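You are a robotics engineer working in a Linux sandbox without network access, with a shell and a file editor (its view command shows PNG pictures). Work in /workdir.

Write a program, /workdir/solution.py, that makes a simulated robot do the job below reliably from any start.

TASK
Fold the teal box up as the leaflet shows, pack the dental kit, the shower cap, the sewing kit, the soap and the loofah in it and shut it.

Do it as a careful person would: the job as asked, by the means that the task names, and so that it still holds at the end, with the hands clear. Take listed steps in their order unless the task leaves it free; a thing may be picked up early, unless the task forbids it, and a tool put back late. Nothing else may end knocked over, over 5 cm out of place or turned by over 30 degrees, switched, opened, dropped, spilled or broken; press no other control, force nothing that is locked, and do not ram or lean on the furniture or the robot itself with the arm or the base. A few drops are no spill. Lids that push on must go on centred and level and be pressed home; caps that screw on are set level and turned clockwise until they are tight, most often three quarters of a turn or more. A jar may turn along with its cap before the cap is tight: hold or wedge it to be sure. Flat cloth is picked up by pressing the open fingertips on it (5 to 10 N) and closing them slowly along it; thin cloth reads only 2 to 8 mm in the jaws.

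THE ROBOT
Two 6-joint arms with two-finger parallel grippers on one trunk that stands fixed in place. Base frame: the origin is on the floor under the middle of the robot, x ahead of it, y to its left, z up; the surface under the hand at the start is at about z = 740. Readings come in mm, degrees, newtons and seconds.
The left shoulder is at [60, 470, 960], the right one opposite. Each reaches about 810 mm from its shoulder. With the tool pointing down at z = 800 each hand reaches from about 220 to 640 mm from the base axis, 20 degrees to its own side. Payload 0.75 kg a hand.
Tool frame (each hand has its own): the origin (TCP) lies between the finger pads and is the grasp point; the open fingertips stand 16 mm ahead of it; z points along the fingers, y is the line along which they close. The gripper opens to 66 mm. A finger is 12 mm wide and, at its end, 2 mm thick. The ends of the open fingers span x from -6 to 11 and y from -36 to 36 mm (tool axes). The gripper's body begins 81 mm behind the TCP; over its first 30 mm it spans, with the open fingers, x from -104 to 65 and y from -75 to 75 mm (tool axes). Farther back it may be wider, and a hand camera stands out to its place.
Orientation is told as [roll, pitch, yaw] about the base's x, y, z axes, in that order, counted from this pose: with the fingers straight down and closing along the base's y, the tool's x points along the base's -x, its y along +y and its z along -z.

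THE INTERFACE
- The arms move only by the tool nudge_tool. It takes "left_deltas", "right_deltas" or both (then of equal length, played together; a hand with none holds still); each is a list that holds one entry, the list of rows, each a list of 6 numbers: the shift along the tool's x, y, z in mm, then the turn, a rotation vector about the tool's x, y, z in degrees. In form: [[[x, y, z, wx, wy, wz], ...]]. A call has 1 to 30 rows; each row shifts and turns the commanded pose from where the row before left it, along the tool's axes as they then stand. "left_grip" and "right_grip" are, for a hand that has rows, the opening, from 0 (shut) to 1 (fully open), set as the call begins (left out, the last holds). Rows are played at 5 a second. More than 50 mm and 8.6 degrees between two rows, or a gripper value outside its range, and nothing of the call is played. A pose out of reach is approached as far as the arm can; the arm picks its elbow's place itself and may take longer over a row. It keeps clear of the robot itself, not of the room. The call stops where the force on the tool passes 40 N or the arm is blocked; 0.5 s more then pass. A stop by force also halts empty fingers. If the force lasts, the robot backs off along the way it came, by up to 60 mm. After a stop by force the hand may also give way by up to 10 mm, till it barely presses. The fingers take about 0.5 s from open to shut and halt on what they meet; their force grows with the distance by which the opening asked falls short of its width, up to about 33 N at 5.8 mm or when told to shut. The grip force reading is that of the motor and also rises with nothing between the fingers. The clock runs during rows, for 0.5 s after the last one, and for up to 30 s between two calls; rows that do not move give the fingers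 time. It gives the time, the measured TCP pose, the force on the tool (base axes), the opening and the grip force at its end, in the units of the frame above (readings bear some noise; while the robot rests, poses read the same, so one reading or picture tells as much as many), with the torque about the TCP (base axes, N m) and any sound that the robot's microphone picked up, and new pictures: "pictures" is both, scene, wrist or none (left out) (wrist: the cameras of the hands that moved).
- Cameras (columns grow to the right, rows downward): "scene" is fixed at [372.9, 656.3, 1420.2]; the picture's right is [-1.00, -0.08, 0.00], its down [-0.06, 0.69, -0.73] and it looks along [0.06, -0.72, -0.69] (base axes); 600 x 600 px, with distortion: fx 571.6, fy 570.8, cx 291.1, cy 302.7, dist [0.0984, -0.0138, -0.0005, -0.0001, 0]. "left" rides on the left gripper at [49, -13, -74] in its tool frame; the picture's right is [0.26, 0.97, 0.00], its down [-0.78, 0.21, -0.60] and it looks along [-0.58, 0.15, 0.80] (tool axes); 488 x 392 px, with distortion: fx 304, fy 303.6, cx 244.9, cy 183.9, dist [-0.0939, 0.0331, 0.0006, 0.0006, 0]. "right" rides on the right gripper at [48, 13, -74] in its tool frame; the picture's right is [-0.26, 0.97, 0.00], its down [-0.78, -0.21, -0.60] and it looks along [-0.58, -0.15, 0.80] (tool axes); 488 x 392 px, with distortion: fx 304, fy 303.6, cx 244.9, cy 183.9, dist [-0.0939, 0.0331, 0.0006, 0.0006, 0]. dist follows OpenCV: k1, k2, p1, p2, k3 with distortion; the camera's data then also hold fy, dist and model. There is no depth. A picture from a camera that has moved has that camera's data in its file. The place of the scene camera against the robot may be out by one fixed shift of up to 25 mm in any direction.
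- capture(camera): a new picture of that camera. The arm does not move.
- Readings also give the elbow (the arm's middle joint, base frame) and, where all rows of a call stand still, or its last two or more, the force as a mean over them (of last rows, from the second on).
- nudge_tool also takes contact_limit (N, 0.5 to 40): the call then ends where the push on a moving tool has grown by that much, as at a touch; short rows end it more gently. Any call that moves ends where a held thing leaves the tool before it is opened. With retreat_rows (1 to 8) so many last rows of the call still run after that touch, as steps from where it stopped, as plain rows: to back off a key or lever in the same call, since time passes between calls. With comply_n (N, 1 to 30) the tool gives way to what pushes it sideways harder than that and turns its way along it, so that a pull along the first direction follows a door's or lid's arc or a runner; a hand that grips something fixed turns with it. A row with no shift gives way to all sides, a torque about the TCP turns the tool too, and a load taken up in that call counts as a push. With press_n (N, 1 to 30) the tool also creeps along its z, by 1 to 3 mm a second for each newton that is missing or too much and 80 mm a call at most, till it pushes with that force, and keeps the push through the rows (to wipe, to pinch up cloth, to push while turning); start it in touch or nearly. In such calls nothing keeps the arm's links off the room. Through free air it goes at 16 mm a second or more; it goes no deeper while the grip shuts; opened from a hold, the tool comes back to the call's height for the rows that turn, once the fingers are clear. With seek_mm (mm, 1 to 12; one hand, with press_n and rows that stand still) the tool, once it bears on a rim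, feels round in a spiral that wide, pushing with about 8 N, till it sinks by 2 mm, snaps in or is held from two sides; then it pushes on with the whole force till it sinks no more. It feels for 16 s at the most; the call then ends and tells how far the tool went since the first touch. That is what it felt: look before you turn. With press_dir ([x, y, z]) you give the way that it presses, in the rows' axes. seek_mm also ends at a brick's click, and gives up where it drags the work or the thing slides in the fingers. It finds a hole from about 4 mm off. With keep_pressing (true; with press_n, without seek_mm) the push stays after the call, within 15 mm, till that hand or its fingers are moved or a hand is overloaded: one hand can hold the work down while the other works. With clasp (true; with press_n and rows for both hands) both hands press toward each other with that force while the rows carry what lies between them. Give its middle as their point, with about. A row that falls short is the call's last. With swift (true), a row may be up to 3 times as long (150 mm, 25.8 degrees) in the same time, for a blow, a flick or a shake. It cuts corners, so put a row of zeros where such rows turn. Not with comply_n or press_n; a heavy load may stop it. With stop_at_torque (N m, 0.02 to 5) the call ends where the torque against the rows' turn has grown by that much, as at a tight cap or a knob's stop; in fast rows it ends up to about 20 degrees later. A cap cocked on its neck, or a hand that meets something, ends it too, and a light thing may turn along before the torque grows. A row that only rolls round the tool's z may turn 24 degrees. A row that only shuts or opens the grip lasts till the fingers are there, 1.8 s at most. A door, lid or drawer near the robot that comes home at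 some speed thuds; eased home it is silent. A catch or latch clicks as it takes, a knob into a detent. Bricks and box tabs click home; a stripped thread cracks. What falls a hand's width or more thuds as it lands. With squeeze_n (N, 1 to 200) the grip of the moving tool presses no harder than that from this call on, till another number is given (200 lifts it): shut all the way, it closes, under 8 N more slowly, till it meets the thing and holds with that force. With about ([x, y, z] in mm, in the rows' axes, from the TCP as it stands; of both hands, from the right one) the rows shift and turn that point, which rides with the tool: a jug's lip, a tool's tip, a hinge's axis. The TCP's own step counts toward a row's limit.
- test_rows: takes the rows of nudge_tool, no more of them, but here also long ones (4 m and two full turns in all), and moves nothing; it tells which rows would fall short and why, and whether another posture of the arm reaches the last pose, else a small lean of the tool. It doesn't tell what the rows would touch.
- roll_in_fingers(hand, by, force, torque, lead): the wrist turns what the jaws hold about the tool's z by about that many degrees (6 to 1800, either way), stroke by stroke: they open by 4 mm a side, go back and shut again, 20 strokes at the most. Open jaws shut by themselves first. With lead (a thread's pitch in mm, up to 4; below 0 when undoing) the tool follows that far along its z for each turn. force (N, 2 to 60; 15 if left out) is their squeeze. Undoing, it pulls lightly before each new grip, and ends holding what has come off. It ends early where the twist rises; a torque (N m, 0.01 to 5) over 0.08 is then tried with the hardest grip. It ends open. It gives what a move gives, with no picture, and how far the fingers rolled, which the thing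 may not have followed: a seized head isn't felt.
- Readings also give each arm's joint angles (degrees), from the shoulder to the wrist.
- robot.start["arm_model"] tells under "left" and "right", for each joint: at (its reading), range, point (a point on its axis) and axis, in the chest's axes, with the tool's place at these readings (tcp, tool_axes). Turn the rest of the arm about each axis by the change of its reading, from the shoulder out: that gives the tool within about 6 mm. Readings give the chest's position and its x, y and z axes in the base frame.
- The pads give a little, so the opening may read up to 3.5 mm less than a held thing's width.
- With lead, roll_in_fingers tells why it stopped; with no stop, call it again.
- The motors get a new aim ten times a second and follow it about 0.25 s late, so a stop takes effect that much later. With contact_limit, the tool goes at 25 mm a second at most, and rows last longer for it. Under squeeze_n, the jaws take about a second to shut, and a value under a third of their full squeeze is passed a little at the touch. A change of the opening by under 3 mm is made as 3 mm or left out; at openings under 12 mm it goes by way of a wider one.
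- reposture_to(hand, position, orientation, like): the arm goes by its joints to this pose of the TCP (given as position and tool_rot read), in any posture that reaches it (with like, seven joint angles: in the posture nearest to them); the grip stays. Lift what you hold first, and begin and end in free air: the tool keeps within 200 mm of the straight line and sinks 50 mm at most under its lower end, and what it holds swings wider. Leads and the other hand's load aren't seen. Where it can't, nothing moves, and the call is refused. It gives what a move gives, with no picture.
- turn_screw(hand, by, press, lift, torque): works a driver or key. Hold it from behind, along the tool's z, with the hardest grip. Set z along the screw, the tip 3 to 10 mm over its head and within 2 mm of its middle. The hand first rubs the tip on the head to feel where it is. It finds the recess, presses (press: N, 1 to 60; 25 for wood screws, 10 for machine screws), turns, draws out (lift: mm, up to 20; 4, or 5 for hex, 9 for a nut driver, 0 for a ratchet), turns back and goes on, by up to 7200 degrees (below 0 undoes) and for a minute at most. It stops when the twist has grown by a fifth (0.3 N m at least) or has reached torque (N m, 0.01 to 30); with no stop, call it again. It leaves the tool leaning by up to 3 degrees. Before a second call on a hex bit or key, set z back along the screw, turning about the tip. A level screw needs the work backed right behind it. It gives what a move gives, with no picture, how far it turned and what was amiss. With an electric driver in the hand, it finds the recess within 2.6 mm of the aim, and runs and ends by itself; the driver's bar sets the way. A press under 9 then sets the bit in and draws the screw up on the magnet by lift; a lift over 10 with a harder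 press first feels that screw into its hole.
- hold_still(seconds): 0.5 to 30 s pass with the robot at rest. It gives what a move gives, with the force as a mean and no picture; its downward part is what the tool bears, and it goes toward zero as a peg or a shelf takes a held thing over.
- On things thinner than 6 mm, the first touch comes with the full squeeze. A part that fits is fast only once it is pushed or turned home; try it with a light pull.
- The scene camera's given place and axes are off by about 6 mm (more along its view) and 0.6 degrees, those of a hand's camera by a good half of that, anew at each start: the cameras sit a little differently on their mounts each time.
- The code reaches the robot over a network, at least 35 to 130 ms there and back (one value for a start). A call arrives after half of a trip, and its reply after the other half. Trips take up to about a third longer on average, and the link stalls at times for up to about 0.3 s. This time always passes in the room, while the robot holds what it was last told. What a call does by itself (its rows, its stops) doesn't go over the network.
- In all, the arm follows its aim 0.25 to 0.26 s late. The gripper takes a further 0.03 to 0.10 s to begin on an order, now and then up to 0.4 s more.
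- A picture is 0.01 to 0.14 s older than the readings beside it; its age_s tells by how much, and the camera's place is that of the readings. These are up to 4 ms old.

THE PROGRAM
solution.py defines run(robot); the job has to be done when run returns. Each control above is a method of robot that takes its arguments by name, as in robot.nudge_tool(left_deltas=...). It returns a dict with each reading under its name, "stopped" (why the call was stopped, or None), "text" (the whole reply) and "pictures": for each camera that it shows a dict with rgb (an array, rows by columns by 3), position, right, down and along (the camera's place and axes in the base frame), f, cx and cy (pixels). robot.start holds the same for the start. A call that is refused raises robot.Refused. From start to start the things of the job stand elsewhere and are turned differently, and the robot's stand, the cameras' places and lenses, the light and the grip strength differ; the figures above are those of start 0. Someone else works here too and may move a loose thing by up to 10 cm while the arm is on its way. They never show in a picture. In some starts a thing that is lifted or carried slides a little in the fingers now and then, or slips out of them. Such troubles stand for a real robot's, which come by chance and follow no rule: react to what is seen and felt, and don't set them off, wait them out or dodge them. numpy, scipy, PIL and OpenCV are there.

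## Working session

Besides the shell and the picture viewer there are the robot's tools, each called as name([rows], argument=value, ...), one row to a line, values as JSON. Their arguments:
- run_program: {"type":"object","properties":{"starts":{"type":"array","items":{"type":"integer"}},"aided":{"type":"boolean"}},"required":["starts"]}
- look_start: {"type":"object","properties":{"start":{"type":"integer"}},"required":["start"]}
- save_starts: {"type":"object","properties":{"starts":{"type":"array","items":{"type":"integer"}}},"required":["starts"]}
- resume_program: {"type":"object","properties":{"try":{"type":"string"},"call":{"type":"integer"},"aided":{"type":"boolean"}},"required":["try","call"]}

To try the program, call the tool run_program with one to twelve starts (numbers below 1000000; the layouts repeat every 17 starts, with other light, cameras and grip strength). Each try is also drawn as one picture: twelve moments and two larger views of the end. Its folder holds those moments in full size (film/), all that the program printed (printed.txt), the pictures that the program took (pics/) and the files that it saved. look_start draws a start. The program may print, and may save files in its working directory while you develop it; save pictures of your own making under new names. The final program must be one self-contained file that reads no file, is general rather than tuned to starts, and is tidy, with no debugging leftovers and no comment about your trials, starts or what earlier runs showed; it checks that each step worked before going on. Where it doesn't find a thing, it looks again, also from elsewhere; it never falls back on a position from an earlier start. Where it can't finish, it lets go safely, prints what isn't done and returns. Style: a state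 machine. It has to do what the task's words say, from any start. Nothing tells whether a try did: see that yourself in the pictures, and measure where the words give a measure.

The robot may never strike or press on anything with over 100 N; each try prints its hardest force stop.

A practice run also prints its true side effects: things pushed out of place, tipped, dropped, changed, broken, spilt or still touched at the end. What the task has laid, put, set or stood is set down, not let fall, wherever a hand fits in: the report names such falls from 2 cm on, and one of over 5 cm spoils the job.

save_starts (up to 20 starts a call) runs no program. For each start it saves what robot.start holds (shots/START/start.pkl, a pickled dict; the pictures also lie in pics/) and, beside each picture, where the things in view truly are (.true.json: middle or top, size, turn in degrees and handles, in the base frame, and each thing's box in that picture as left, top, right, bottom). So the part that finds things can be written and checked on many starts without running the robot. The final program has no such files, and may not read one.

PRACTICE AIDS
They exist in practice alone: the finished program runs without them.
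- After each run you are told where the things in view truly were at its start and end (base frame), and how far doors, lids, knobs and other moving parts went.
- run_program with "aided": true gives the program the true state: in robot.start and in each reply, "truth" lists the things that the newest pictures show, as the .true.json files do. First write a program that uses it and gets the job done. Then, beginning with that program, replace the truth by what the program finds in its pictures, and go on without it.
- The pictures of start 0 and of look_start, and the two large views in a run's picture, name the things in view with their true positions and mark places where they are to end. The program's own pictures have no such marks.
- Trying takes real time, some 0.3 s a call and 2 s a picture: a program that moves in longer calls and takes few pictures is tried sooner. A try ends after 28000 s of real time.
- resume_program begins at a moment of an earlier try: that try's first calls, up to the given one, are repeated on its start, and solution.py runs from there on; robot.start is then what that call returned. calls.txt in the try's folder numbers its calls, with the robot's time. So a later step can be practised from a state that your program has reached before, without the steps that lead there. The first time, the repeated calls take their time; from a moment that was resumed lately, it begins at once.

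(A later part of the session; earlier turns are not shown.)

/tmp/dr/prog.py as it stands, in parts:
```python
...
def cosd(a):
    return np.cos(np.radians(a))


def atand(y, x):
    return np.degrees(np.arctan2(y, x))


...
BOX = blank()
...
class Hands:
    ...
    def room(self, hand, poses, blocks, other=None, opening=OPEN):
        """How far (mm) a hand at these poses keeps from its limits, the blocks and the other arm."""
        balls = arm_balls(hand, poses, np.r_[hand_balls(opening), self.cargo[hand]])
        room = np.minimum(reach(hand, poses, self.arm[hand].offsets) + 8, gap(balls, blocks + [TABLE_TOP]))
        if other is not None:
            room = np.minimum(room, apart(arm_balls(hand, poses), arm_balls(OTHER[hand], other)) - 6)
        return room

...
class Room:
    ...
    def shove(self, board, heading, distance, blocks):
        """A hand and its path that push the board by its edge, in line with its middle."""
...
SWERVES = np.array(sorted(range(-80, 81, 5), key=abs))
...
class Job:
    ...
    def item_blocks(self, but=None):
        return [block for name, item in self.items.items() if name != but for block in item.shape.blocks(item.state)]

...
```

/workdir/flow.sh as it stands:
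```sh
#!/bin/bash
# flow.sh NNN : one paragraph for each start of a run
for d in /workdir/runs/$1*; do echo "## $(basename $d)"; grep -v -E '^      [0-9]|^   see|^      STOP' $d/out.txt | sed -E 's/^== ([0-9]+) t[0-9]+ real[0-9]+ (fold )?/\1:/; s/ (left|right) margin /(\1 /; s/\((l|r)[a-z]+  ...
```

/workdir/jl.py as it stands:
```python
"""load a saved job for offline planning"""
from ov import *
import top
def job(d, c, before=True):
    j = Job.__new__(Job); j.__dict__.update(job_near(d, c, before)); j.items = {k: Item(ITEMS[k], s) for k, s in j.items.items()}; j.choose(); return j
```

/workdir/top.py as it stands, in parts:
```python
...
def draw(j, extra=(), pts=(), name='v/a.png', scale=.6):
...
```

run_program(starts=[21,24,25,28,29,31,32,19], aided=true)

```text
start 21: the program ran to its end; ended at 924 s after 575 calls; force stops 1, the hardest at 40 N; side effects: none; picture: runs/080_start21/film.png
truly, at the start (base frame, mm): teal box middle [421.0, 94.0, 741.0], turned 26.0 degrees; dental kit middle [503.0, -210.0, 758.0], turned -2.0 degrees; teal box inside top [420.0, 96.0, 743.0], turned 26.0 degrees; shower cap middle [453.0, -291.0, 758.0], turned -2.0 degrees; sewing kit middle [549.0, -294.0, 756.0], turned -2.0 degrees; soap middle [451.0, -379.0, 757.0], turned -2.0 degrees; loofah middle [547.0, -382.0, 759.0], turned -2.0 degrees; teal box left side middle [307.0, 37.0, 741.0], turned to 0.0 degrees (shut 90.0, open 0.0); teal box left front ear middle [357.0, -63.0, 741.0], turned to -0.0 degrees (shut 90.0, open 0.0); sundries board middle [501.0, -302.0, 744.0], turned -2.0 degrees; teal box front wall middle [471.0, -6.0, 741.0], turned to -0.0 degrees (shut 90.0, open 0.0); teal box wall top middle [484.0, -32.0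, 741.0], turned to -0.0 degrees (shut 90.0, open 0.0); teal box left back ear middle [257.0, 137.0, 741.0], turned to 0.0 degrees (shut 90.0, open 0.0); teal box inner wall middle [496.0, -58.0, 741.0], turned to -0.0 degrees (shut 90.0, open 0.0); teal box back wall middle [371.0, 195.0, 741.0], turned to -0.0 degrees (shut 90.0, open 0.0); teal box right side middle [535.0, 151.0, 741.0], turned to 0.0 degrees (shut 90.0, open 0.0)
truly, at the end (base frame, mm): sundries board middle [501.0, -302.0, 744.0], turned -2.0 degrees; teal box wall top middle [300.0, -108.0, 792.0], turned to 94.9 degrees (shut 90.0, open 0.0); teal box right side middle [432.0, -104.0, 767.0], turned to 90.0 degrees (shut 90.0, open 0.0); teal box right lid wing middle [429.0, -97.0, 772.0], turned to 96.5 degrees (shut 90.0, open 0.0); teal box front wall middle [298.0, -110.0, 767.0], turned to 89.5 degrees (shut 90.0, open 0.0); teal box inner wall middle [302.0, -105.0, 767.0], turned to 84.3 degrees (shut 90.0, open 0.0); teal box lid flap middle [305.0, -101.0, 770.0], turned to 86.8 degrees (shut 90.0, open 0.0)
truly, parts that move: teal box left side turns from 90 (shut) to 0 (open) degrees: 0 at the start, 0 to 159.9 on the way, 89.8 at the end; teal box left front ear turns from 90 (shut) to 0 (open) degrees: -0 at the start, -74.7 to 156.9 on the way, 89.6 at the end; teal box front wall turns from 90 (shut) to 0 (open) degrees: -0 at the start, -0.4 to 90.5 on the way, 89.5 at the end; teal box wall top turns from 90 (shut) to 0 (open) degrees: -0 at the start, -0.3 to 119.9 on the way, 94.9 at the end; teal box left back ear turns from 90 (shut) to 0 (open) degrees: 0 at the start, -74.7 to 160.3 on the way, 89.5 at the end; teal box inner wall turns from 90 (shut) to 0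 (open) degrees: -0 at the start, -0 to 108.8 on the way, 84.3 at the end; teal box back wall turns from 90 (shut) to 0 (open) degrees: -0 at the start, -0.9 to 91.3 on the way, 87.6 at the end; teal box right side turns from 90 (shut) to 0 (open) degrees: 0 at the start, 0 to 160.8 on the way, 90 at the end

start 24: the program ran to its end; ended at 1013 s after 602 calls; force stops 1, the hardest at 40 N; side effects: none; picture: runs/080_start24/film.png
truly, at the start (base frame, mm): teal box middle [379.0, 50.0, 741.0], turned 11.0 degrees; dental kit middle [334.0, -380.0, 758.0], turned 101.0 degrees; teal box inside top [379.0, 52.0, 743.0], turned 11.0 degrees; shower cap middle [424.0, -411.0, 758.0], turned 101.0 degrees; sewing kit middle [406.0, -317.0, 756.0], turned 101.0 degrees; soap middle [510.0, -395.0, 757.0], turned 101.0 degrees; loofah middle [492.0, -301.0, 759.0], turned 101.0 degrees; teal box left side middle [255.0, 25.0, 741.0], turned to 0.0 degrees (shut 90.0, open 0.0); teal box left front ear middle [277.0, -85.0, 741.0], turned to -0.0 degrees (shut 90.0, open 0.0); teal box front wall middle [402.0, -60.0, 741.0], turned to -0.0 degrees (shut 90.0, open 0.0); sundries board middle [425.0, -362.0, 744.0], turned 101.0 degrees; teal box wall top middle [407.0, -88.0, 741.0], turned to -0.0 degrees (shut 90.0, open 0.0); teal box left back ear middle [233.0, 134.0, 741.0], turned to 0.0 degrees (shut 90.0, open 0.0); teal box inner wall middle [413.0, -116.0, 741.0], turned to -0.0 degrees (shut 90.0, open 0.0); teal box back wall middle [357.0, 160.0, 741.0], turned to -0.0 degrees (shut 90.0, open 0.0); teal box right side middle [504.0, 75.0, 741.0], turned to 0.0 degrees (shut 90.0, open 0.0)
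truly, at the end (base frame, mm): sundries board middle [425.0, -362.0, 744.0], turned 101.0 degrees; teal box back wall middle [325.0, -102.0, 767.0], turned to 87.6 degrees (shut 90.0, open 0.0)
truly, parts that move: teal box left side turns from 90 (shut) to 0 (open) degrees: 0 at the start, 0 to 160.6 on the way, 90 at the end; teal box left front ear turns from 90 (shut) to 0 (open) degrees: -0 at the start, -76.7 to 163.2 on the way, 89.6 at the end; teal box front wall turns from 90 (shut) to 0 (open) degrees: -0 at the start, -0 to 90.5 on the way, 89.5 at the end; teal box wall top turns from 90 (shut) to 0 (open) degrees: -0 at the start, -0 to 109.2 on the way, 94.9 at the end; teal box left back ear turns from 90 (shut) to 0 (open) degrees: 0 at the start, -76.7 to 160 on the way, 88.7 at the end; teal box inner wall turns from 90 (shut) to 0 (open) degrees: -0 at the start, -0 to 110 on the way, 84.2 at the end; teal box back wall turns from 90 (shut) to 0 (open) degrees: -0 at the start, -1 to 90.9 on the way, 87.6 at the end; teal box right side turns from 90 (shut) to 0 (open) degrees: 0 at the start, 0 to 160.4 on the way, 89.8 at the end

start 25: the program ran to its end; ended at 1221 s after 786 calls; force stops 1, the hardest at 40 N; side effects: none; picture: runs/080_start25/film.png
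truly, at the start (base frame, mm): teal box middle [287.0, 174.0, 741.0], turned 38.0 degrees; dental kit middle [604.0, -9.0, 758.0], turned -54.0 degrees; teal box inside top [286.0, 175.0, 743.0], turned 38.0 degrees; shower cap middle [510.0, -18.0, 758.0], turned -54.0 degrees; sewing kit middle [566.0, -96.0, 756.0], turned -54.0 degrees; soap middle [438.0, -70.0, 757.0], turned -54.0 degrees; loofah middle [495.0, -148.0, 759.0], turned -54.0 degrees; teal box left front ear middle [256.0, 7.0, 741.0], turned to -0.0 degrees (shut 90.0, open 0.0); teal box front wall middle [356.0, 85.0, 741.0], turned to -0.0 degrees (shut 90.0, open 0.0); teal box wall top middle [374.0, 63.0, 741.0], turned to -0.0 degrees (shut 90.0, open 0.0); teal box inner wall middle [391.0, 40.0, 741.0], turned to -0.0 degrees (shut 90.0, open 0.0); teal box right side middle [387.0, 252.0, 741.0], turned to 0.0 degrees (shut 90.0, open 0.0); teal box right front ear middle [456.0, 164.0, 741.0], turned to -0.0 degrees (shut 90.0, open 0.0); teal box left side middle [187.0, 95.0, 741.0], turned to 0.0 degrees (shut 90.0, open 0.0); teal box back wall middle [217.0, 262.0, 741.0], turned to -0.0 degrees (shut 90.0, open 0.0); teal box right back ear middle [317.0, 340.0, 741.0], turned to 0.0 degrees (shut 90.0, open 0.0)
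truly, at the end (base frame, mm): teal box middle [350.0, 81.0, 742.0], turned -56.0 degrees; welcome box leaflet middle [591.0, 422.0, 873.0], turned -46.0 degrees; teal box left lid wing middle [300.0, 162.0, 773.0], turned to 96.9 degrees (shut 90.0, open 0.0); teal box left side middle [293.0, 166.0, 767.0], turned to 89.8 degrees (shut 90.0, open 0.0); teal box back wall middle [423.0, 130.0, 767.0], turned to 87.6 degrees (shut 90.0, open 0.0)
truly, parts that move: teal box left front ear turns from 90 (shut) to 0 (open) degrees: -0 at the start, -78.5 to 163.3 on the way, 89.6 at the end; teal box front wall turns from 90 (shut) to 0 (open) degrees: -0 at the start, -0.5 to 90.5 on the way, 89.5 at the end; teal box wall top turns from 90 (shut) to 0 (open) degrees: -0 at the start, -0.3 to 124.3 on the way, 95 at the end; teal box inner wall turns from 90 (shut) to 0 (open) degrees: -0 at the start, -0 to 109.2 on the way, 84.2 at the end; teal box right side turns from 90 (shut) to 0 (open) degrees: 0 at the start, 0 to 154.6 on the way, 89.8 at the end; teal box right front ear turns from 90 (shut) to 0 (open) degrees: -0 at the start, -53.2 to 158.3 on the way, 89.6 at the end; teal box left side turns from 90 (shut) to 0 (open) degrees: 0 at the start, 0 to 161 on the way, 89.8 at the end; teal box back wall turns from 90 (shut) to 0 (open) degrees: -0 at the start, -0.8 to 91.2 on the way, 87.6 at the end

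start 28: the program ran to its end; ended at 1033 s after 642 calls; force stops 1, the hardest at 45 N; side effects: none; picture: runs/080_start28/film.png
truly, at the start (base frame, mm): teal box middle [308.0, 230.0, 741.0], turned 29.0 degrees; dental kit middle [623.0, -179.0, 758.0], turned -139.0 degrees; teal box inside top [308.0, 232.0, 743.0], turned 29.0 degrees; shower cap middle [607.0, -85.0, 758.0], turned -139.0 degrees; sewing kit middle [534.0, -148.0, 756.0], turned -139.0 degrees; soap middle [549.0, -19.0, 757.0], turned -139.0 degrees; loofah middle [476.0, -81.0, 759.0], turned -139.0 degrees; teal box front wall middle [363.0, 132.0, 741.0], turned to -0.0 degrees (shut 90.0, open 0.0); teal box wall top middle [376.0, 107.0, 741.0], turned to -0.0 degrees (shut 90.0, open 0.0); teal box inner wall middle [390.0, 82.0, 741.0], turned to -0.0 degrees (shut 90.0, open 0.0); teal box left front ear middle [251.0, 71.0, 741.0], turned to -0.0 degrees (shut 90.0, open 0.0); teal box left side middle [197.0, 169.0, 741.0], turned to 0.0 degrees (shut 90.0, open 0.0); teal box right front ear middle [474.0, 193.0, 741.0], turned to -0.0 degrees (shut 90.0, open 0.0); teal box right side middle [420.0, 292.0, 741.0], turned to 0.0 degrees (shut 90.0, open 0.0); teal box back wall middle [254.0, 329.0, 741.0], turned to -0.0 degrees (shut 90.0, open 0.0); teal box right back ear middle [366.0, 389.0, 741.0], turned to 0.0 degrees (shut 90.0, open 0.0)
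truly, at the end (base frame, mm): teal box middle [333.0, 62.0, 742.0], turned -22.0 degrees; teal box inside top [334.0, 64.0, 743.0], turned -22.0 degrees; welcome box leaflet middle [665.0, 389.0, 873.0], turned -52.0 degrees; teal box back wall middle [366.0, 144.0, 767.0], turned to 87.7 degrees (shut 90.0, open 0.0)
truly, parts that move: teal box front wall turns from 90 (shut) to 0 (open) degrees: -0 at the start, -0 to 90.5 on the way, 89.5 at the end; teal box wall top turns from 90 (shut) to 0 (open) degrees: -0 at the start, -0.3 to 115.4 on the way, 95 at the end; teal box inner wall turns from 90 (shut) to 0 (open) degrees: -0 at the start, -0 to 109.2 on the way, 84.2 at the end; teal box left front ear turns from 90 (shut) to 0 (open) degrees: -0 at the start, -78.9 to 162 on the way, 89.6 at the end; teal box left side turns from 90 (shut) to 0 (open) degrees: 0 at the start, 0 to 161.4 on the way, 89.8 at the end; teal box right front ear turns from 90 (shut) to 0 (open) degrees: -0 at the start, -77.1 to 157.9 on the way, 89.6 at the end; teal box right side turns from 90 (shut) to 0 (open) degrees: 0 at the start, 0 to 161.1 on the way, 89.8 at the end; teal box back wall turns from 90 (shut) to 0 (open) degrees: -0 at the start, -2.1 to 91.5 on the way, 87.7 at the end

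start 29: the program ran to its end; ended at 1020 s after 613 calls; force stops 1, the hardest at 43 N; side effects: sundries board was pushed out of place; picture: runs/080_start29/film.png
truly, at the start (base frame, mm): teal box middle [296.0, 210.0, 741.0], turned 80.0 degrees; dental kit middle [514.0, -6.0, 758.0], turned 133.0 degrees; teal box inside top [294.0, 211.0, 743.0], turned 80.0 degrees; shower cap middle [607.0, 14.0, 758.0], turned 133.0 degrees; sewing kit middle [541.0, 85.0, 756.0], turned 133.0 degrees; soap middle [671.0, 75.0, 757.0], turned 133.0 degrees; loofah middle [606.0, 145.0, 759.0], turned 133.0 degrees; teal box right front ear middle [429.0, 316.0, 741.0], turned to -0.0 degrees (shut 90.0, open 0.0); teal box wall top middle [435.0, 186.0, 741.0], turned to -0.0 degrees (shut 90.0, open 0.0); teal box front wall middle [407.0, 191.0, 741.0], turned to -0.0 degrees (shut 90.0, open 0.0); teal box inner wall middle [463.0, 181.0, 741.0], turned to -0.0 degrees (shut 90.0, open 0.0); teal box right side middle [318.0, 336.0, 741.0], turned to 0.0 degrees (shut 90.0, open 0.0); welcome box leaflet middle [629.0, 454.0, 873.0], turned -48.0 degrees; teal box left front ear middle [385.0, 66.0, 741.0], turned to -0.0 degrees (shut 90.0, open 0.0); teal box right back ear middle [208.0, 355.0, 741.0], turned to 0.0 degrees (shut 90.0, open 0.0); sundries board middle [581.0, 56.0, 744.0], turned 133.0 degrees
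truly, at the end (base frame, mm): teal box middle [324.0, 242.0, 741.0], turned 176.0 degrees; dental kit middle [317.0, 182.0, 753.0], turned -2.0 degrees; teal box inside top [324.0, 240.0, 743.0], turned 176.0 degrees; shower cap middle [362.0, 227.0, 753.0], turned -4.0 degrees; sewing kit middle [280.0, 238.0, 751.0], turned -5.0 degrees; soap middle [737.0, -32.0, 757.0], turned 126.0 degrees; loofah middle [681.0, 46.0, 759.0], turned 126.0 degrees; teal box left lid wing middle [403.0, 46.0, 833.0], turned to 98.0 degrees (shut 90.0, open 0.0); sundries board middle [646.0, -39.0, 744.0], turned 126.0 degrees; teal box lid flap middle [304.0, -21.0, 881.0], turned to 60.7 degrees (shut 90.0, open 0.0); teal box lid middle [309.0, 46.0, 815.0], turned to -0.5 degrees (shut 90.0, open 0.0); teal box left back ear middle [390.0, 153.0, 767.0], turned to 89.7 degrees (shut 90.0, open 0.0); teal box left side middle [425.0, 234.0, 767.0], turned to 90.0 degrees (shut 90.0, open 0.0); teal box right lid wing middle [215.0, 61.0, 833.0], turned to 97.5 degrees (shut 90.0, open 0.0); teal box back wall middle [316.0, 135.0, 756.0], turned to 33.9 degrees (shut 90.0, open 0.0); teal box right back ear middle [245.0, 165.0, 767.0], turned to 90.3 degrees (shut 90.0, open 0.0)
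truly, parts that move: teal box right front ear turns from 90 (shut) to 0 (open) degrees: -0 at the start, -77.5 to 155.8 on the way, 89.6 at the end; teal box wall top turns from 90 (shut) to 0 (open) degrees: -0 at the start, -0.1 to 116.3 on the way, 90.4 at the end; teal box front wall turns from 90 (shut) to 0 (open) degrees: -0 at the start, -3.5 to 90.5 on the way, 89.4 at the end; teal box inner wall turns from 90 (shut) to 0 (open) degrees: -0 at the start, -0 to 108.8 on the way, 88.8 at the end; teal box right side turns from 90 (shut) to 0 (open) degrees: 0 at the start, 0 to 160.9 on the way, 89.7 at the end; teal box left front ear turns from 90 (shut) to 0 (open) degrees: -0 at the start, -78.8 to 156.8 on the way, 89.6 at the end; teal box right back ear turns from 90 (shut) to 0 (open) degrees: 0 at the start, -77.4 to 162.6 on the way, 90.3 at the end; teal box left side turns from 90 (shut) to 0 (open) degrees: 0 at the start, 0 to 161.4 on the way, 90 at the end

start 31: the program ran to its end; ended at 1204 s after 732 calls; force stops 3, the hardest at 41 N; side effects: none; picture: runs/080_start31/film.png
truly, at the start (base frame, mm): teal box middle [302.0, 229.0, 741.0], turned 54.0 degrees; dental kit middle [576.0, 74.0, 758.0], turned -19.0 degrees; teal box inside top [300.0, 230.0, 743.0], turned 54.0 degrees; shower cap middle [504.0, 12.0, 758.0], turned -19.0 degrees; sewing kit middle [595.0, -19.0, 756.0], turned -19.0 degrees; soap middle [475.0, -71.0, 757.0], turned -19.0 degrees; loofah middle [566.0, -102.0, 759.0], turned -19.0 degrees; teal box front wall middle [393.0, 163.0, 741.0], turned to -0.0 degrees (shut 90.0, open 0.0); teal box wall top middle [416.0, 146.0, 741.0], turned to -0.0 degrees (shut 90.0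, open 0.0); teal box left front ear middle [319.0, 60.0, 741.0], turned to -0.0 degrees (shut 90.0, open 0.0); teal box inner wall middle [439.0, 130.0, 741.0], turned to -0.0 degrees (shut 90.0, open 0.0); teal box right front ear middle [467.0, 266.0, 741.0], turned to -0.0 degrees (shut 90.0, open 0.0); teal box right side middle [376.0, 332.0, 741.0], turned to 0.0 degrees (shut 90.0, open 0.0); teal box left side middle [227.0, 126.0, 741.0], turned to 0.0 degrees (shut 90.0, open 0.0); sundries board middle [546.0, -13.0, 744.0], turned -19.0 degrees; teal box back wall middle [211.0, 295.0, 741.0], turned to -0.0 degrees (shut 90.0, open 0.0)
truly, at the end (base frame, mm): welcome box leaflet middle [624.0, 440.0, 873.0], turned -29.0 degrees; teal box back wall middle [366.0, 163.0, 767.0], turned to 87.6 degrees (shut 90.0, open 0.0)
truly, parts that move: teal box front wall turns from 90 (shut) to 0 (open) degrees: -0 at the start, -0 to 90.5 on the way, 89.5 at the end; teal box wall top turns from 90 (shut) to 0 (open) degrees: -0 at the start, -0 to 123.4 on the way, 95 at the end; teal box left front ear turns from 90 (shut) to 0 (open) degrees: -0 at the start, -77.4 to 158.7 on the way, 89.6 at the end; teal box inner wall turns from 90 (shut) to 0 (open) degrees: -0 at the start, -0 to 109.2 on the way, 84.2 at the end; teal box right front ear turns from 90 (shut) to 0 (open) degrees: -0 at the start, -75.8 to 159.4 on the way, 89.6 at the end; teal box right side turns from 90 (shut) to 0 (open) degrees: 0 at the start, 0 to 160.6 on the way, 91.2 at the end; teal box left side turns from 90 (shut) to 0 (open) degrees: 0 at the start, 0 to 160.8 on the way, 91.4 at the end; teal box back wall turns from 90 (shut) to 0 (open) degrees: -0 at the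 start, -2.3 to 90.4 on the way, 87.6 at the end

start 32: the program ran to its end; ended at 1023 s after 632 calls; force stops 1, the hardest at 48 N; side effects: none; picture: runs/080_start32/film.png
truly, at the start (base frame, mm): teal box middle [381.0, 82.0, 741.0], turned 17.0 degrees; dental kit middle [558.0, -394.0, 758.0], turned -118.0 degrees; teal box inside top [380.0, 84.0, 743.0], turned 17.0 degrees; shower cap middle [508.0, -314.0, 758.0], turned -118.0 degrees; sewing kit middle [463.0, -399.0, 756.0], turned -118.0 degrees; soap middle [430.0, -273.0, 757.0], turned -118.0 degrees; loofah middle [385.0, -358.0, 759.0], turned -118.0 degrees; teal box left front ear middle [293.0, -63.0, 741.0], turned to -0.0 degrees (shut 90.0, open 0.0); teal box left side middle [259.0, 44.0, 741.0], turned to 0.0 degrees (shut 90.0, open 0.0); teal box front wall middle [414.0, -25.0, 741.0], turned to -0.0 degrees (shut 90.0, open 0.0); teal box wall top middle [423.0, -53.0, 741.0], turned to -0.0 degrees (shut 90.0, open 0.0); teal box inner wall middle [432.0, -80.0, 741.0], turned to -0.0 degrees (shut 90.0, open 0.0); teal box left back ear middle [226.0, 151.0, 741.0], turned to 0.0 degrees (shut 90.0, open 0.0); sundries board middle [477.0, -351.0, 744.0], turned -118.0 degrees; teal box back wall middle [347.0, 189.0, 741.0], turned to -0.0 degrees (shut 90.0, open 0.0); teal box right front ear middle [536.0, 13.0, 741.0], turned to -0.0 degrees (shut 90.0, open 0.0)
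truly, at the end (base frame, mm): teal box middle [367.0, -36.0, 742.0], turned -47.0 degrees; teal box inside top [368.0, -35.0, 743.0], turned -47.0 degrees; sundries board middle [477.0, -351.0, 744.0], turned -118.0 degrees; teal box right side middle [436.0, -111.0, 767.0], turned to 89.9 degrees (shut 90.0, open 0.0); teal box right lid wing middle [434.0, -103.0, 771.0], turned to 96.4 degrees (shut 90.0, open 0.0); teal box wall top middle [306.0, -93.0, 792.0], turned to 94.9 degrees (shut 90.0, open 0.0)
truly, parts that move: teal box left front ear turns from 90 (shut) to 0 (open) degrees: -0 at the start, -72.4 to 160.1 on the way, 89.6 at the end; teal box left side turns from 90 (shut) to 0 (open) degrees: 0 at the start, 0 to 159.6 on the way, 89.8 at the end; teal box front wall turns from 90 (shut) to 0 (open) degrees: -0 at the start, -1.4 to 90.5 on the way, 89.5 at the end; teal box wall top turns from 90 (shut) to 0 (open) degrees: -0 at the start, -0.2 to 118.7 on the way, 94.9 at the end; teal box inner wall turns from 90 (shut) to 0 (open) degrees: -0 at the start, -0 to 109.5 on the way, 84.3 at the end; teal box left back ear turns from 90 (shut) to 0 (open) degrees: 0 at the start, -72.4 to 159.6 on the way, 89.5 at the end; teal box back wall turns from 90 (shut) to 0 (open) degrees: -0 at the start, -1.7 to 91.4 on the way, 87.6 at the end; teal box right front ear turns from 90 (shut) to 0 (open) degrees: -0 at the start, -76.6 to 158.8 on the way, 89.6 at the end

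start 19: the program ran to its end; ended at 1030 s after 657 calls; force stops 1, the hardest at 42 N; side effects: none; picture: runs/080_start19/film.png
truly, at the start (base frame, mm): teal box middle [274.0, 194.0, 741.0], turned 43.0 degrees; dental kit middle [569.0, 12.0, 758.0], turned -25.0 degrees; teal box inside top [273.0, 196.0, 743.0], turned 43.0 degrees; shower cap middle [490.0, -42.0, 758.0], turned -25.0 degrees; sewing kit middle [577.0, -83.0, 756.0], turned -25.0 degrees; soap middle [453.0, -122.0, 757.0], turned -25.0 degrees; loofah middle [540.0, -162.0, 759.0], turned -25.0 degrees; teal box right front ear middle [444.0, 198.0, 741.0], turned to -0.0 degrees (shut 90.0, open 0.0); teal box front wall middle [350.0, 112.0, 741.0], turned to -0.0 degrees (shut 90.0, open 0.0); teal box right side middle [368.0, 280.0, 741.0], turned to 0.0 degrees (shut 90.0, open 0.0); teal box wall top middle [370.0, 90.0, 741.0], turned to -0.0 degrees (shut 90.0, open 0.0); teal box inner wall middle [389.0, 70.0, 741.0], turned to -0.0 degrees (shut 90.0, open 0.0); teal box left front ear middle [257.0, 25.0, 741.0], turned to -0.0 degrees (shut 90.0, open 0.0); teal box right back ear middle [292.0, 363.0, 741.0], turned to 0.0 degrees (shut 90.0, open 0.0); teal box back wall middle [198.0, 277.0, 741.0], turned to -0.0 degrees (shut 90.0, open 0.0); sundries board middle [530.0, -71.0, 744.0], turned -25.0 degrees
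truly, at the end (base frame, mm): teal box middle [329.0, 36.0, 741.0], turned -13.0 degrees; welcome box leaflet middle [549.0, 446.0, 873.0], turned -56.0 degrees; teal box back wall middle [348.0, 121.0, 767.0], turned to 87.2 degrees (shut 90.0, open 0.0)
truly, parts that move: teal box right front ear turns from 90 (shut) to 0 (open) degrees: -0 at the start, -70.2 to 154.7 on the way, 89.6 at the end; teal box front wall turns from 90 (shut) to 0 (open) degrees: -0 at the start, -2.6 to 90.5 on the way, 89.5 at the end; teal box right side turns from 90 (shut) to 0 (open) degrees: 0 at the start, 0 to 159.2 on the way, 89.7 at the end; teal box wall top turns from 90 (shut) to 0 (open) degrees: -0 at the start, -0.2 to 100.1 on the way, 93.8 at the end; teal box inner wall turns from 90 (shut) to 0 (open) degrees: -0 at the start, -0 to 109.4 on the way, 85.4 at the end; teal box left front ear turns from 90 (shut) to 0 (open) degrees: -0 at the start, -78 to 157.1 on the way, 89.6 at the end; teal box right back ear turns from 90 (shut) to 0 (open) degrees: 0 at the start, -70.1 to 161.6 on the way, 89.8 at the end; teal box back wall turns from 90 (shut) to 0 (open) degrees: -0 at the start, -0.6 to 90.6 on the way, 87.2 at the end
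```

```bash
cd /workdir && cp prog.py good080.py && ./flow.sh 080; for d in runs/080*; do grep '^   see .* box' $d/out.txt | tail -1 | sed -E 's/  +/ /g; s/ R=.*lbe=[^ ]*//' | cut -c1-200; done
```

```text
## 080_start19
0:survey 22:right(l28) 55:mv 55:make_room 72:mv 85:left(r28) 117:rfe(l26) 144:lfe(r22) 169:lbe(r20) 194:mv 206:rbe(l28) 231:front(r28) 265:inner(r28) 302:tabs(l28) 317:back(r28) 345:mv 358:rwing(l28) 390:lwing(r28) 425:flap(l28) 454:set_out 467:put_board_back 487:pack 506:pack 529:pack 551:pack 574:pack 597:pack 622:inspect 626:shut(l16) 655:finish The box is folded, packed and shut. == end 657 t1030 real1670 ['back', 'dental kit', 'flap', 'front', 'inner', 'inspection', 'left', 'lbe', 'lfe', 'lwing', 'loofah', 'right', 'rbe', 'rfe', 'rwing' 
## 080_start21
0:survey 21:right(l27) 54:left(r28) 87:lfe(r28) 111:rbe(l28) 135:mv 147:rfe(r28) 171:lbe(l28) 196:front(r28) 229:inner(r28) 268:tabs(r28) 283:back(r27) 311:mv 323:rwing(l28) 356:lwing(r28) 388:flap(l28) 418:set_out 432:pack 453:pack 476:pack 499:pack 520:pack 541:inspect 545:shut(l18) 574:finish The box is folded, packed and shut. == end 575 t924 real1509 ['back', 'dental kit', 'flap', 'front', 'inner', 'inspection', 'left', 'lbe', 'lfe', 'lwing', 'loofah', 'right', 'rbe', 'rfe', 'rwing', 
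## 080_start24
0:survey 25:right(l27) 57:mv 70:left(l28) 103:rfe(l28) 127:lfe(l28) 151:rbe(l28) 177:lbe(l28) 203:front(l28) 237:inner(l28) 275:tabs(l28) 290:back(l28) 318:lwing(r18) 350:flap(r28) 380:mv 392:rwing(r28) 426:set_out 438:pack 460:pack 482:pack 488:pack 510:pack 532:pack 556:inspect 560:mv 572:shut(r18) 601:finish The box is folded, packed and shut. == end 602 t1013 real1604 ['back', 'dental kit', 'flap', 'front', 'inner', 'inspection', 'left', 'lbe', 'lfe', 'lwing', 'loofah', 'right', 'rbe', 'rfe', 'rwing' 
## 080_start25
0:survey 23:right(l28) 57:mv 69:left(r28) 100:rfe(l27) 125:mv 137:lfe(l21) 163:mv 175:rbe(l28) 199:lbe(l22) 225:mv 237:front(l27) 271:mv 283:inner(l26) inner: the card is not between the jaws 322:tabs(l28) 337:inner(l28) 374:tabs(l28) 389:mv 401:back(l28) 430:lwing(l28) 463:lwing(r28) 487:flap(r26) 516:mv 529:rwing(r27) 561:set_out 574:pack 594:pack 616:pack 637:pack 658:pack 679:pack 701:inspect 705:shut(l16) shut: the box has slipped from under the fingers 727:shut(l15) 756:shut(l16) 785:finish The box is folded, packed and shut. == end 786 t1221 real1952 ['back', 'dental kit', 'flap', 'front', 'inner', 'inspection', 'left', 'lbe', 'lfe', 'lwing', 'loofah', 'right', 'rbe', 'rfe', 'rwing' 
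## 080_start28
0:survey 22:right(l28) 54:mv 67:left(r28) 99:rfe(l28) 125:lfe(l21) 149:rbe(l12) 175:mv 187:lbe(r28) 212:front(l28) 246:inner(l28) 282:tabs(l28) 297:mv 310:back(l28) 338:flap(r28) 367:mv 379:rwing(r28) 410:lwing(l28) 443:set_out 458:pack 480:pack 503:pack 524:pack 548:pack 570:inspect 575:mv 589:shut(l16) shut: stopped in row 3 (left hand): F 45 N 619:shut(l24) 641:finish The box is folded, packed and shut. == end 642 t1033 real1715 ['back', 'dental kit', 'flap', 'front', 'inner', 'inspection', 'left', 'lbe', 'lfe', 'lwing', 'loofah', 'right', 'rbe', 'rfe', 'rwing' 
## 080_start29
0:survey 27:mv 40:right(l17) 74:mv 74:make_room 92:mv 104:left(r28) 135:rfe(l17) 161:lfe(l20) 187:rbe(l26) 213:mv 226:lbe(r28) 251:front(l28) 284:inner(l28) 321:tabs(l28) 336:mv 348:back(l28) 376:flap(r27) 405:mv 417:rwing(r28) 449:lwing(l27) 482:set_out 494:put_board_back The board is not back in its place. 498:pack 520:pack 542:pack 564:pack 584:pack 605:pack 605:fetch_board Trouble: the board cannot be brought to a better place GAVE UP == end 613 t1020 real1666 ['back', 'dental kit', 'flap', 'front', 'inner', 'left', 'lbe', 'lfe', 'lwing', 'right', 'rbe', 'rfe', 'rwing', 'sewing kit', 'shower  
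## 080_start31
0:survey 26:right(l28) 60:mv 60:make_room 79:mv 92:left(r28) 125:left(r20) 151:rfe(l28) 176:lfe(l26) 203:mv 215:rbe(l26) 243:lbe(l19) 269:front(l25) 302:inner(l21) 337:tabs(l28) 353:mv 367:back(l28) 395:flap(r28) 425:mv 437:rwing(r28) 469:lwing(l26) 502:set_out 516:pack 538:pack 560:pack 585:put_board_back 617:pack 625:pack 652:pack 675:pack 697:inspect 701:shut(l16) 731:finish The box is folded, packed and shut. == end 732 t1204 real1868 ['back', 'dental kit', 'flap', 'front', 'inner', 'inspection', 'left', 'lbe', 'lfe', 'lwing', 'loofah', 'right', 'rbe', 'rfe', 'rwing' 
## 080_start32
0:survey 25:right(l27) 57:mv 82:left(l28) 115:rfe(r28) 140:lfe(l28) 165:lbe(l28) 190:mv 202:rbe(l28) 226:front(r28) 259:inner(r28) 295:tabs(r28) 311:mv 324:back(r28) 352:mv 364:rwing(l28) 396:lwing(r28) 430:flap(l27) 460:set_out 487:pack 509:pack 530:pack 551:pack 574:pack 596:inspect 600:shut(l16) 631:finish The box is folded, packed and shut. == end 632 t1024 real1659 ['back', 'dental kit', 'flap', 'front', 'inner', 'inspection', 'left', 'lbe', 'lfe', 'lwing', 'loofah', 'right', 'rbe', 'rfe', 'rwing' 
 see 655 box [337. 32.2 -12.7 0. ] err [ 8. -3.8] 0.3 tilt 0 moved 1 fr=90/90 to=90/94 in=90/85 ba=83/87 li=92/88 fl=90/90 lw=92/97
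 see 574 box [352.7 -33.4 -37.7 0. ] err [1.7 8.6] 0.3 tilt 0 moved 11 fr=90/90 to=90/95 in=90/84 ba=97/88 li=83/93 fl=88/87 lw=92/96
 see 601 box [313.1 -12.6 185.4 0. ] err [-5.9 2.4] 1.4 tilt 0 moved 4 fr=90/90 to=90/95 in=90/84 ba=86/88 li=97/94 fl=90/86 lw=92/97
 see 785 box [350.4 78.2 303.1 0. ] err [ 0.4 -2.8] -0.9 tilt 0 moved 19 fr=90/90 to=90/95 in=90/84 ba=83/88 li=95/93 fl=90/87 lw=94/97
 see 641 box [337.4 60.8 338.7 0. ] err [ 4.4 -1.2] 0.7 tilt 0 moved 5 fr=90/90 to=90/95 in=90/84 ba=83/88 li=96/94 fl=90/86 lw=92/97
 see 605 box [319.5 248.1 175.8 0. ] err [-4.5 6.1] -0.2 tilt 0 moved 1 fr=90/89 to=90/90 in=90/89 ba=30/34 fl=54/61 lw=96/98
 see 731 box [337.9 92.8 337.2 0. ] err [ 5.9 10.8] 0.2 tilt 0 moved 14 fr=90/90 to=90/95 in=90/84 ba=96/88 li=84/93 fl=90/87 lw=92/97
 see 631 box [365.3 -29.2 -47.2 0. ] err [-1.7 6.8] -0.2 tilt 0 moved 10 fr=90/90 to=90/95 in=90/84 ba=96/88 li=84/93 fl=90/86 lw=92/96
```

```bash
cd /workdir && cat top.py; grep -E 'see .* board' runs/080_start29/out.txt runs/080_start31/out.txt runs/080_start19/out.txt; cat > t11.py <<'EOF'
from jl import *
j=job('080_start29',498,True)
print(j.box[:4],j.board,j.board_home,j.room.offsets)
x,y=j.board_home[:2]-j.board[:2]
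for blocks in (j.item_blocks()+BOX.blocks(j.box), j.item_blocks(), []):
    print([t for t in SWERVES if j.room.shove(j.board,atand(y,x)+t,np.hypot(x,y)*cosd(t),blocks)])
top.draw(j)
EOF
python3 t11.py
```

```text
"""Top view of a job's state."""
from prog import *
def draw(j, extra=(), pts=(), name='v/a.png', scale=.6):
    W=int(1500*scale); H=int(1000*scale); im=np.full((H,W,3),255,np.uint8)
    def px(p): p=np.asarray(p); return np.int32(np.c_[(750-p[...,1])*scale,(950-p[...,0])*scale])
    def poly(p,c,fill=False):
        h=cv2.convexHull(px(p)); cv2.fillConvexPoly(im,h,c) if fill else cv2.polylines(im,[h],True,c,1)
    def blocks(B,c,fill=False):
        for M,h in B: poly(apply(M,grid((-1,1),(-1,1),(-1,1))*h),c,fill)
    blocks([DECK],(220,220,220),True); blocks([(j.room.desk,np.r_[DESK,0])],(0,0,0)); blocks(j.room.fixtures,(90,90,90)); blocks(BOARD.blocks(j.board),(30,60,110))
    blocks(BOX.blocks(j.box),(140,140,0)); blocks(j.item_blocks(),(200,0,200),True); blocks(extra,(0,0,255))
    for at in SHOULDER.values():
        for r in (594,730): cv2.circle(im,tuple(map(int,px(at[None])[0])),int(r*scale),(0,180,0),1)
    for p,c in pts:
        for q in px(p): cv2.circle(im,tuple(map(int,q)),2,c,-1)
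    return im
runs/080_start29/out.txt:   see 79 board [579.7  62.1 740.  -47.1] ('err', array([-1.3,  6.1]), np.float64(-0.1))
runs/080_start29/out.txt:   see 92 board [644.3 -35.4 740.  -54. ] ('err', array([-1.7,  3.6]), np.float64(0.0))
runs/080_start29/out.txt:   see 498 board [644.  -34.8 740.  -54. ] ('err', array([-2. ,  4.2]), np.float64(-0.0))
runs/080_start29/out.txt:   see 609 board [645.4 -32.9 740.  -54.2] ('err', array([-0.6,  6.1]), np.float64(-0.2))
runs/080_start31/out.txt:   see 64 board [549.8 -11.9 740.  -18.6] ('err', array([3.8, 1.1]), np.float64(0.4))
runs/080_start31/out.txt:   see 79 board [ 572.  -125.6  740.   -18.3] ('err', array([5. , 0.4]), np.float64(-0.3))
runs/080_start31/out.txt:   see 589 board [ 571.8 -125.3  740.   -18.7] ('err', array([3.8, 0.7]), np.float64(-0.7))
runs/080_start31/out.txt:   see 603 board [531.  -18.3 740.   -6.6] ('err', array([3. , 1.7]), np.float64(0.4))
runs/080_start31/out.txt:   see 617 board [550.5 -11.2 740.   -5.8] ('err', array([4.5, 1.8]), np.float64(0.2))
runs/080_start19/out.txt:   see 59 board [537.1 -72.7 740.  -25.6] ('err', array([ 7.1, -1.7]), np.float64(-0.6))
runs/080_start19/out.txt:   see 72 board [ 622.6 -156.6  740.   -34.1] ('err', array([ 6.6, -0.6]), np.float64(-0.1))
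runs/080_start19/out.txt:   see 472 board [ 623.3 -157.4  740.   -34. ] ('err', array([ 7.3, -1.4]), np.float64(-0.0))
runs/080_start19/out.txt:   see 487 board [548.8 -72.  740.  -40.3] ('err', array([ 8.8, -2. ]), np.float64(-0.3))
[317.1 249.2 740.  176.9] [644.  -34.8 740.  -54.    0. ] [578.   60.6 740.  -46.7   0. ] {'left': array([ 0.6, -0.1,  0.2,  0. ,  1.6, -2. ]), 'right': array([ 0.5, -0.2,  0.1, -0.5,  0.2, -2.9])}
[np.int64(-60), np.int64(-65), np.int64(-70), np.int64(-75), np.int64(-80)]
[np.int64(-60), np.int64(-65), np.int64(-70), np.int64(-75), np.int64(-80)]
[np.int64(-60), np.int64(-65), np.int64(-70), np.int64(-75), np.int64(-80)]
```

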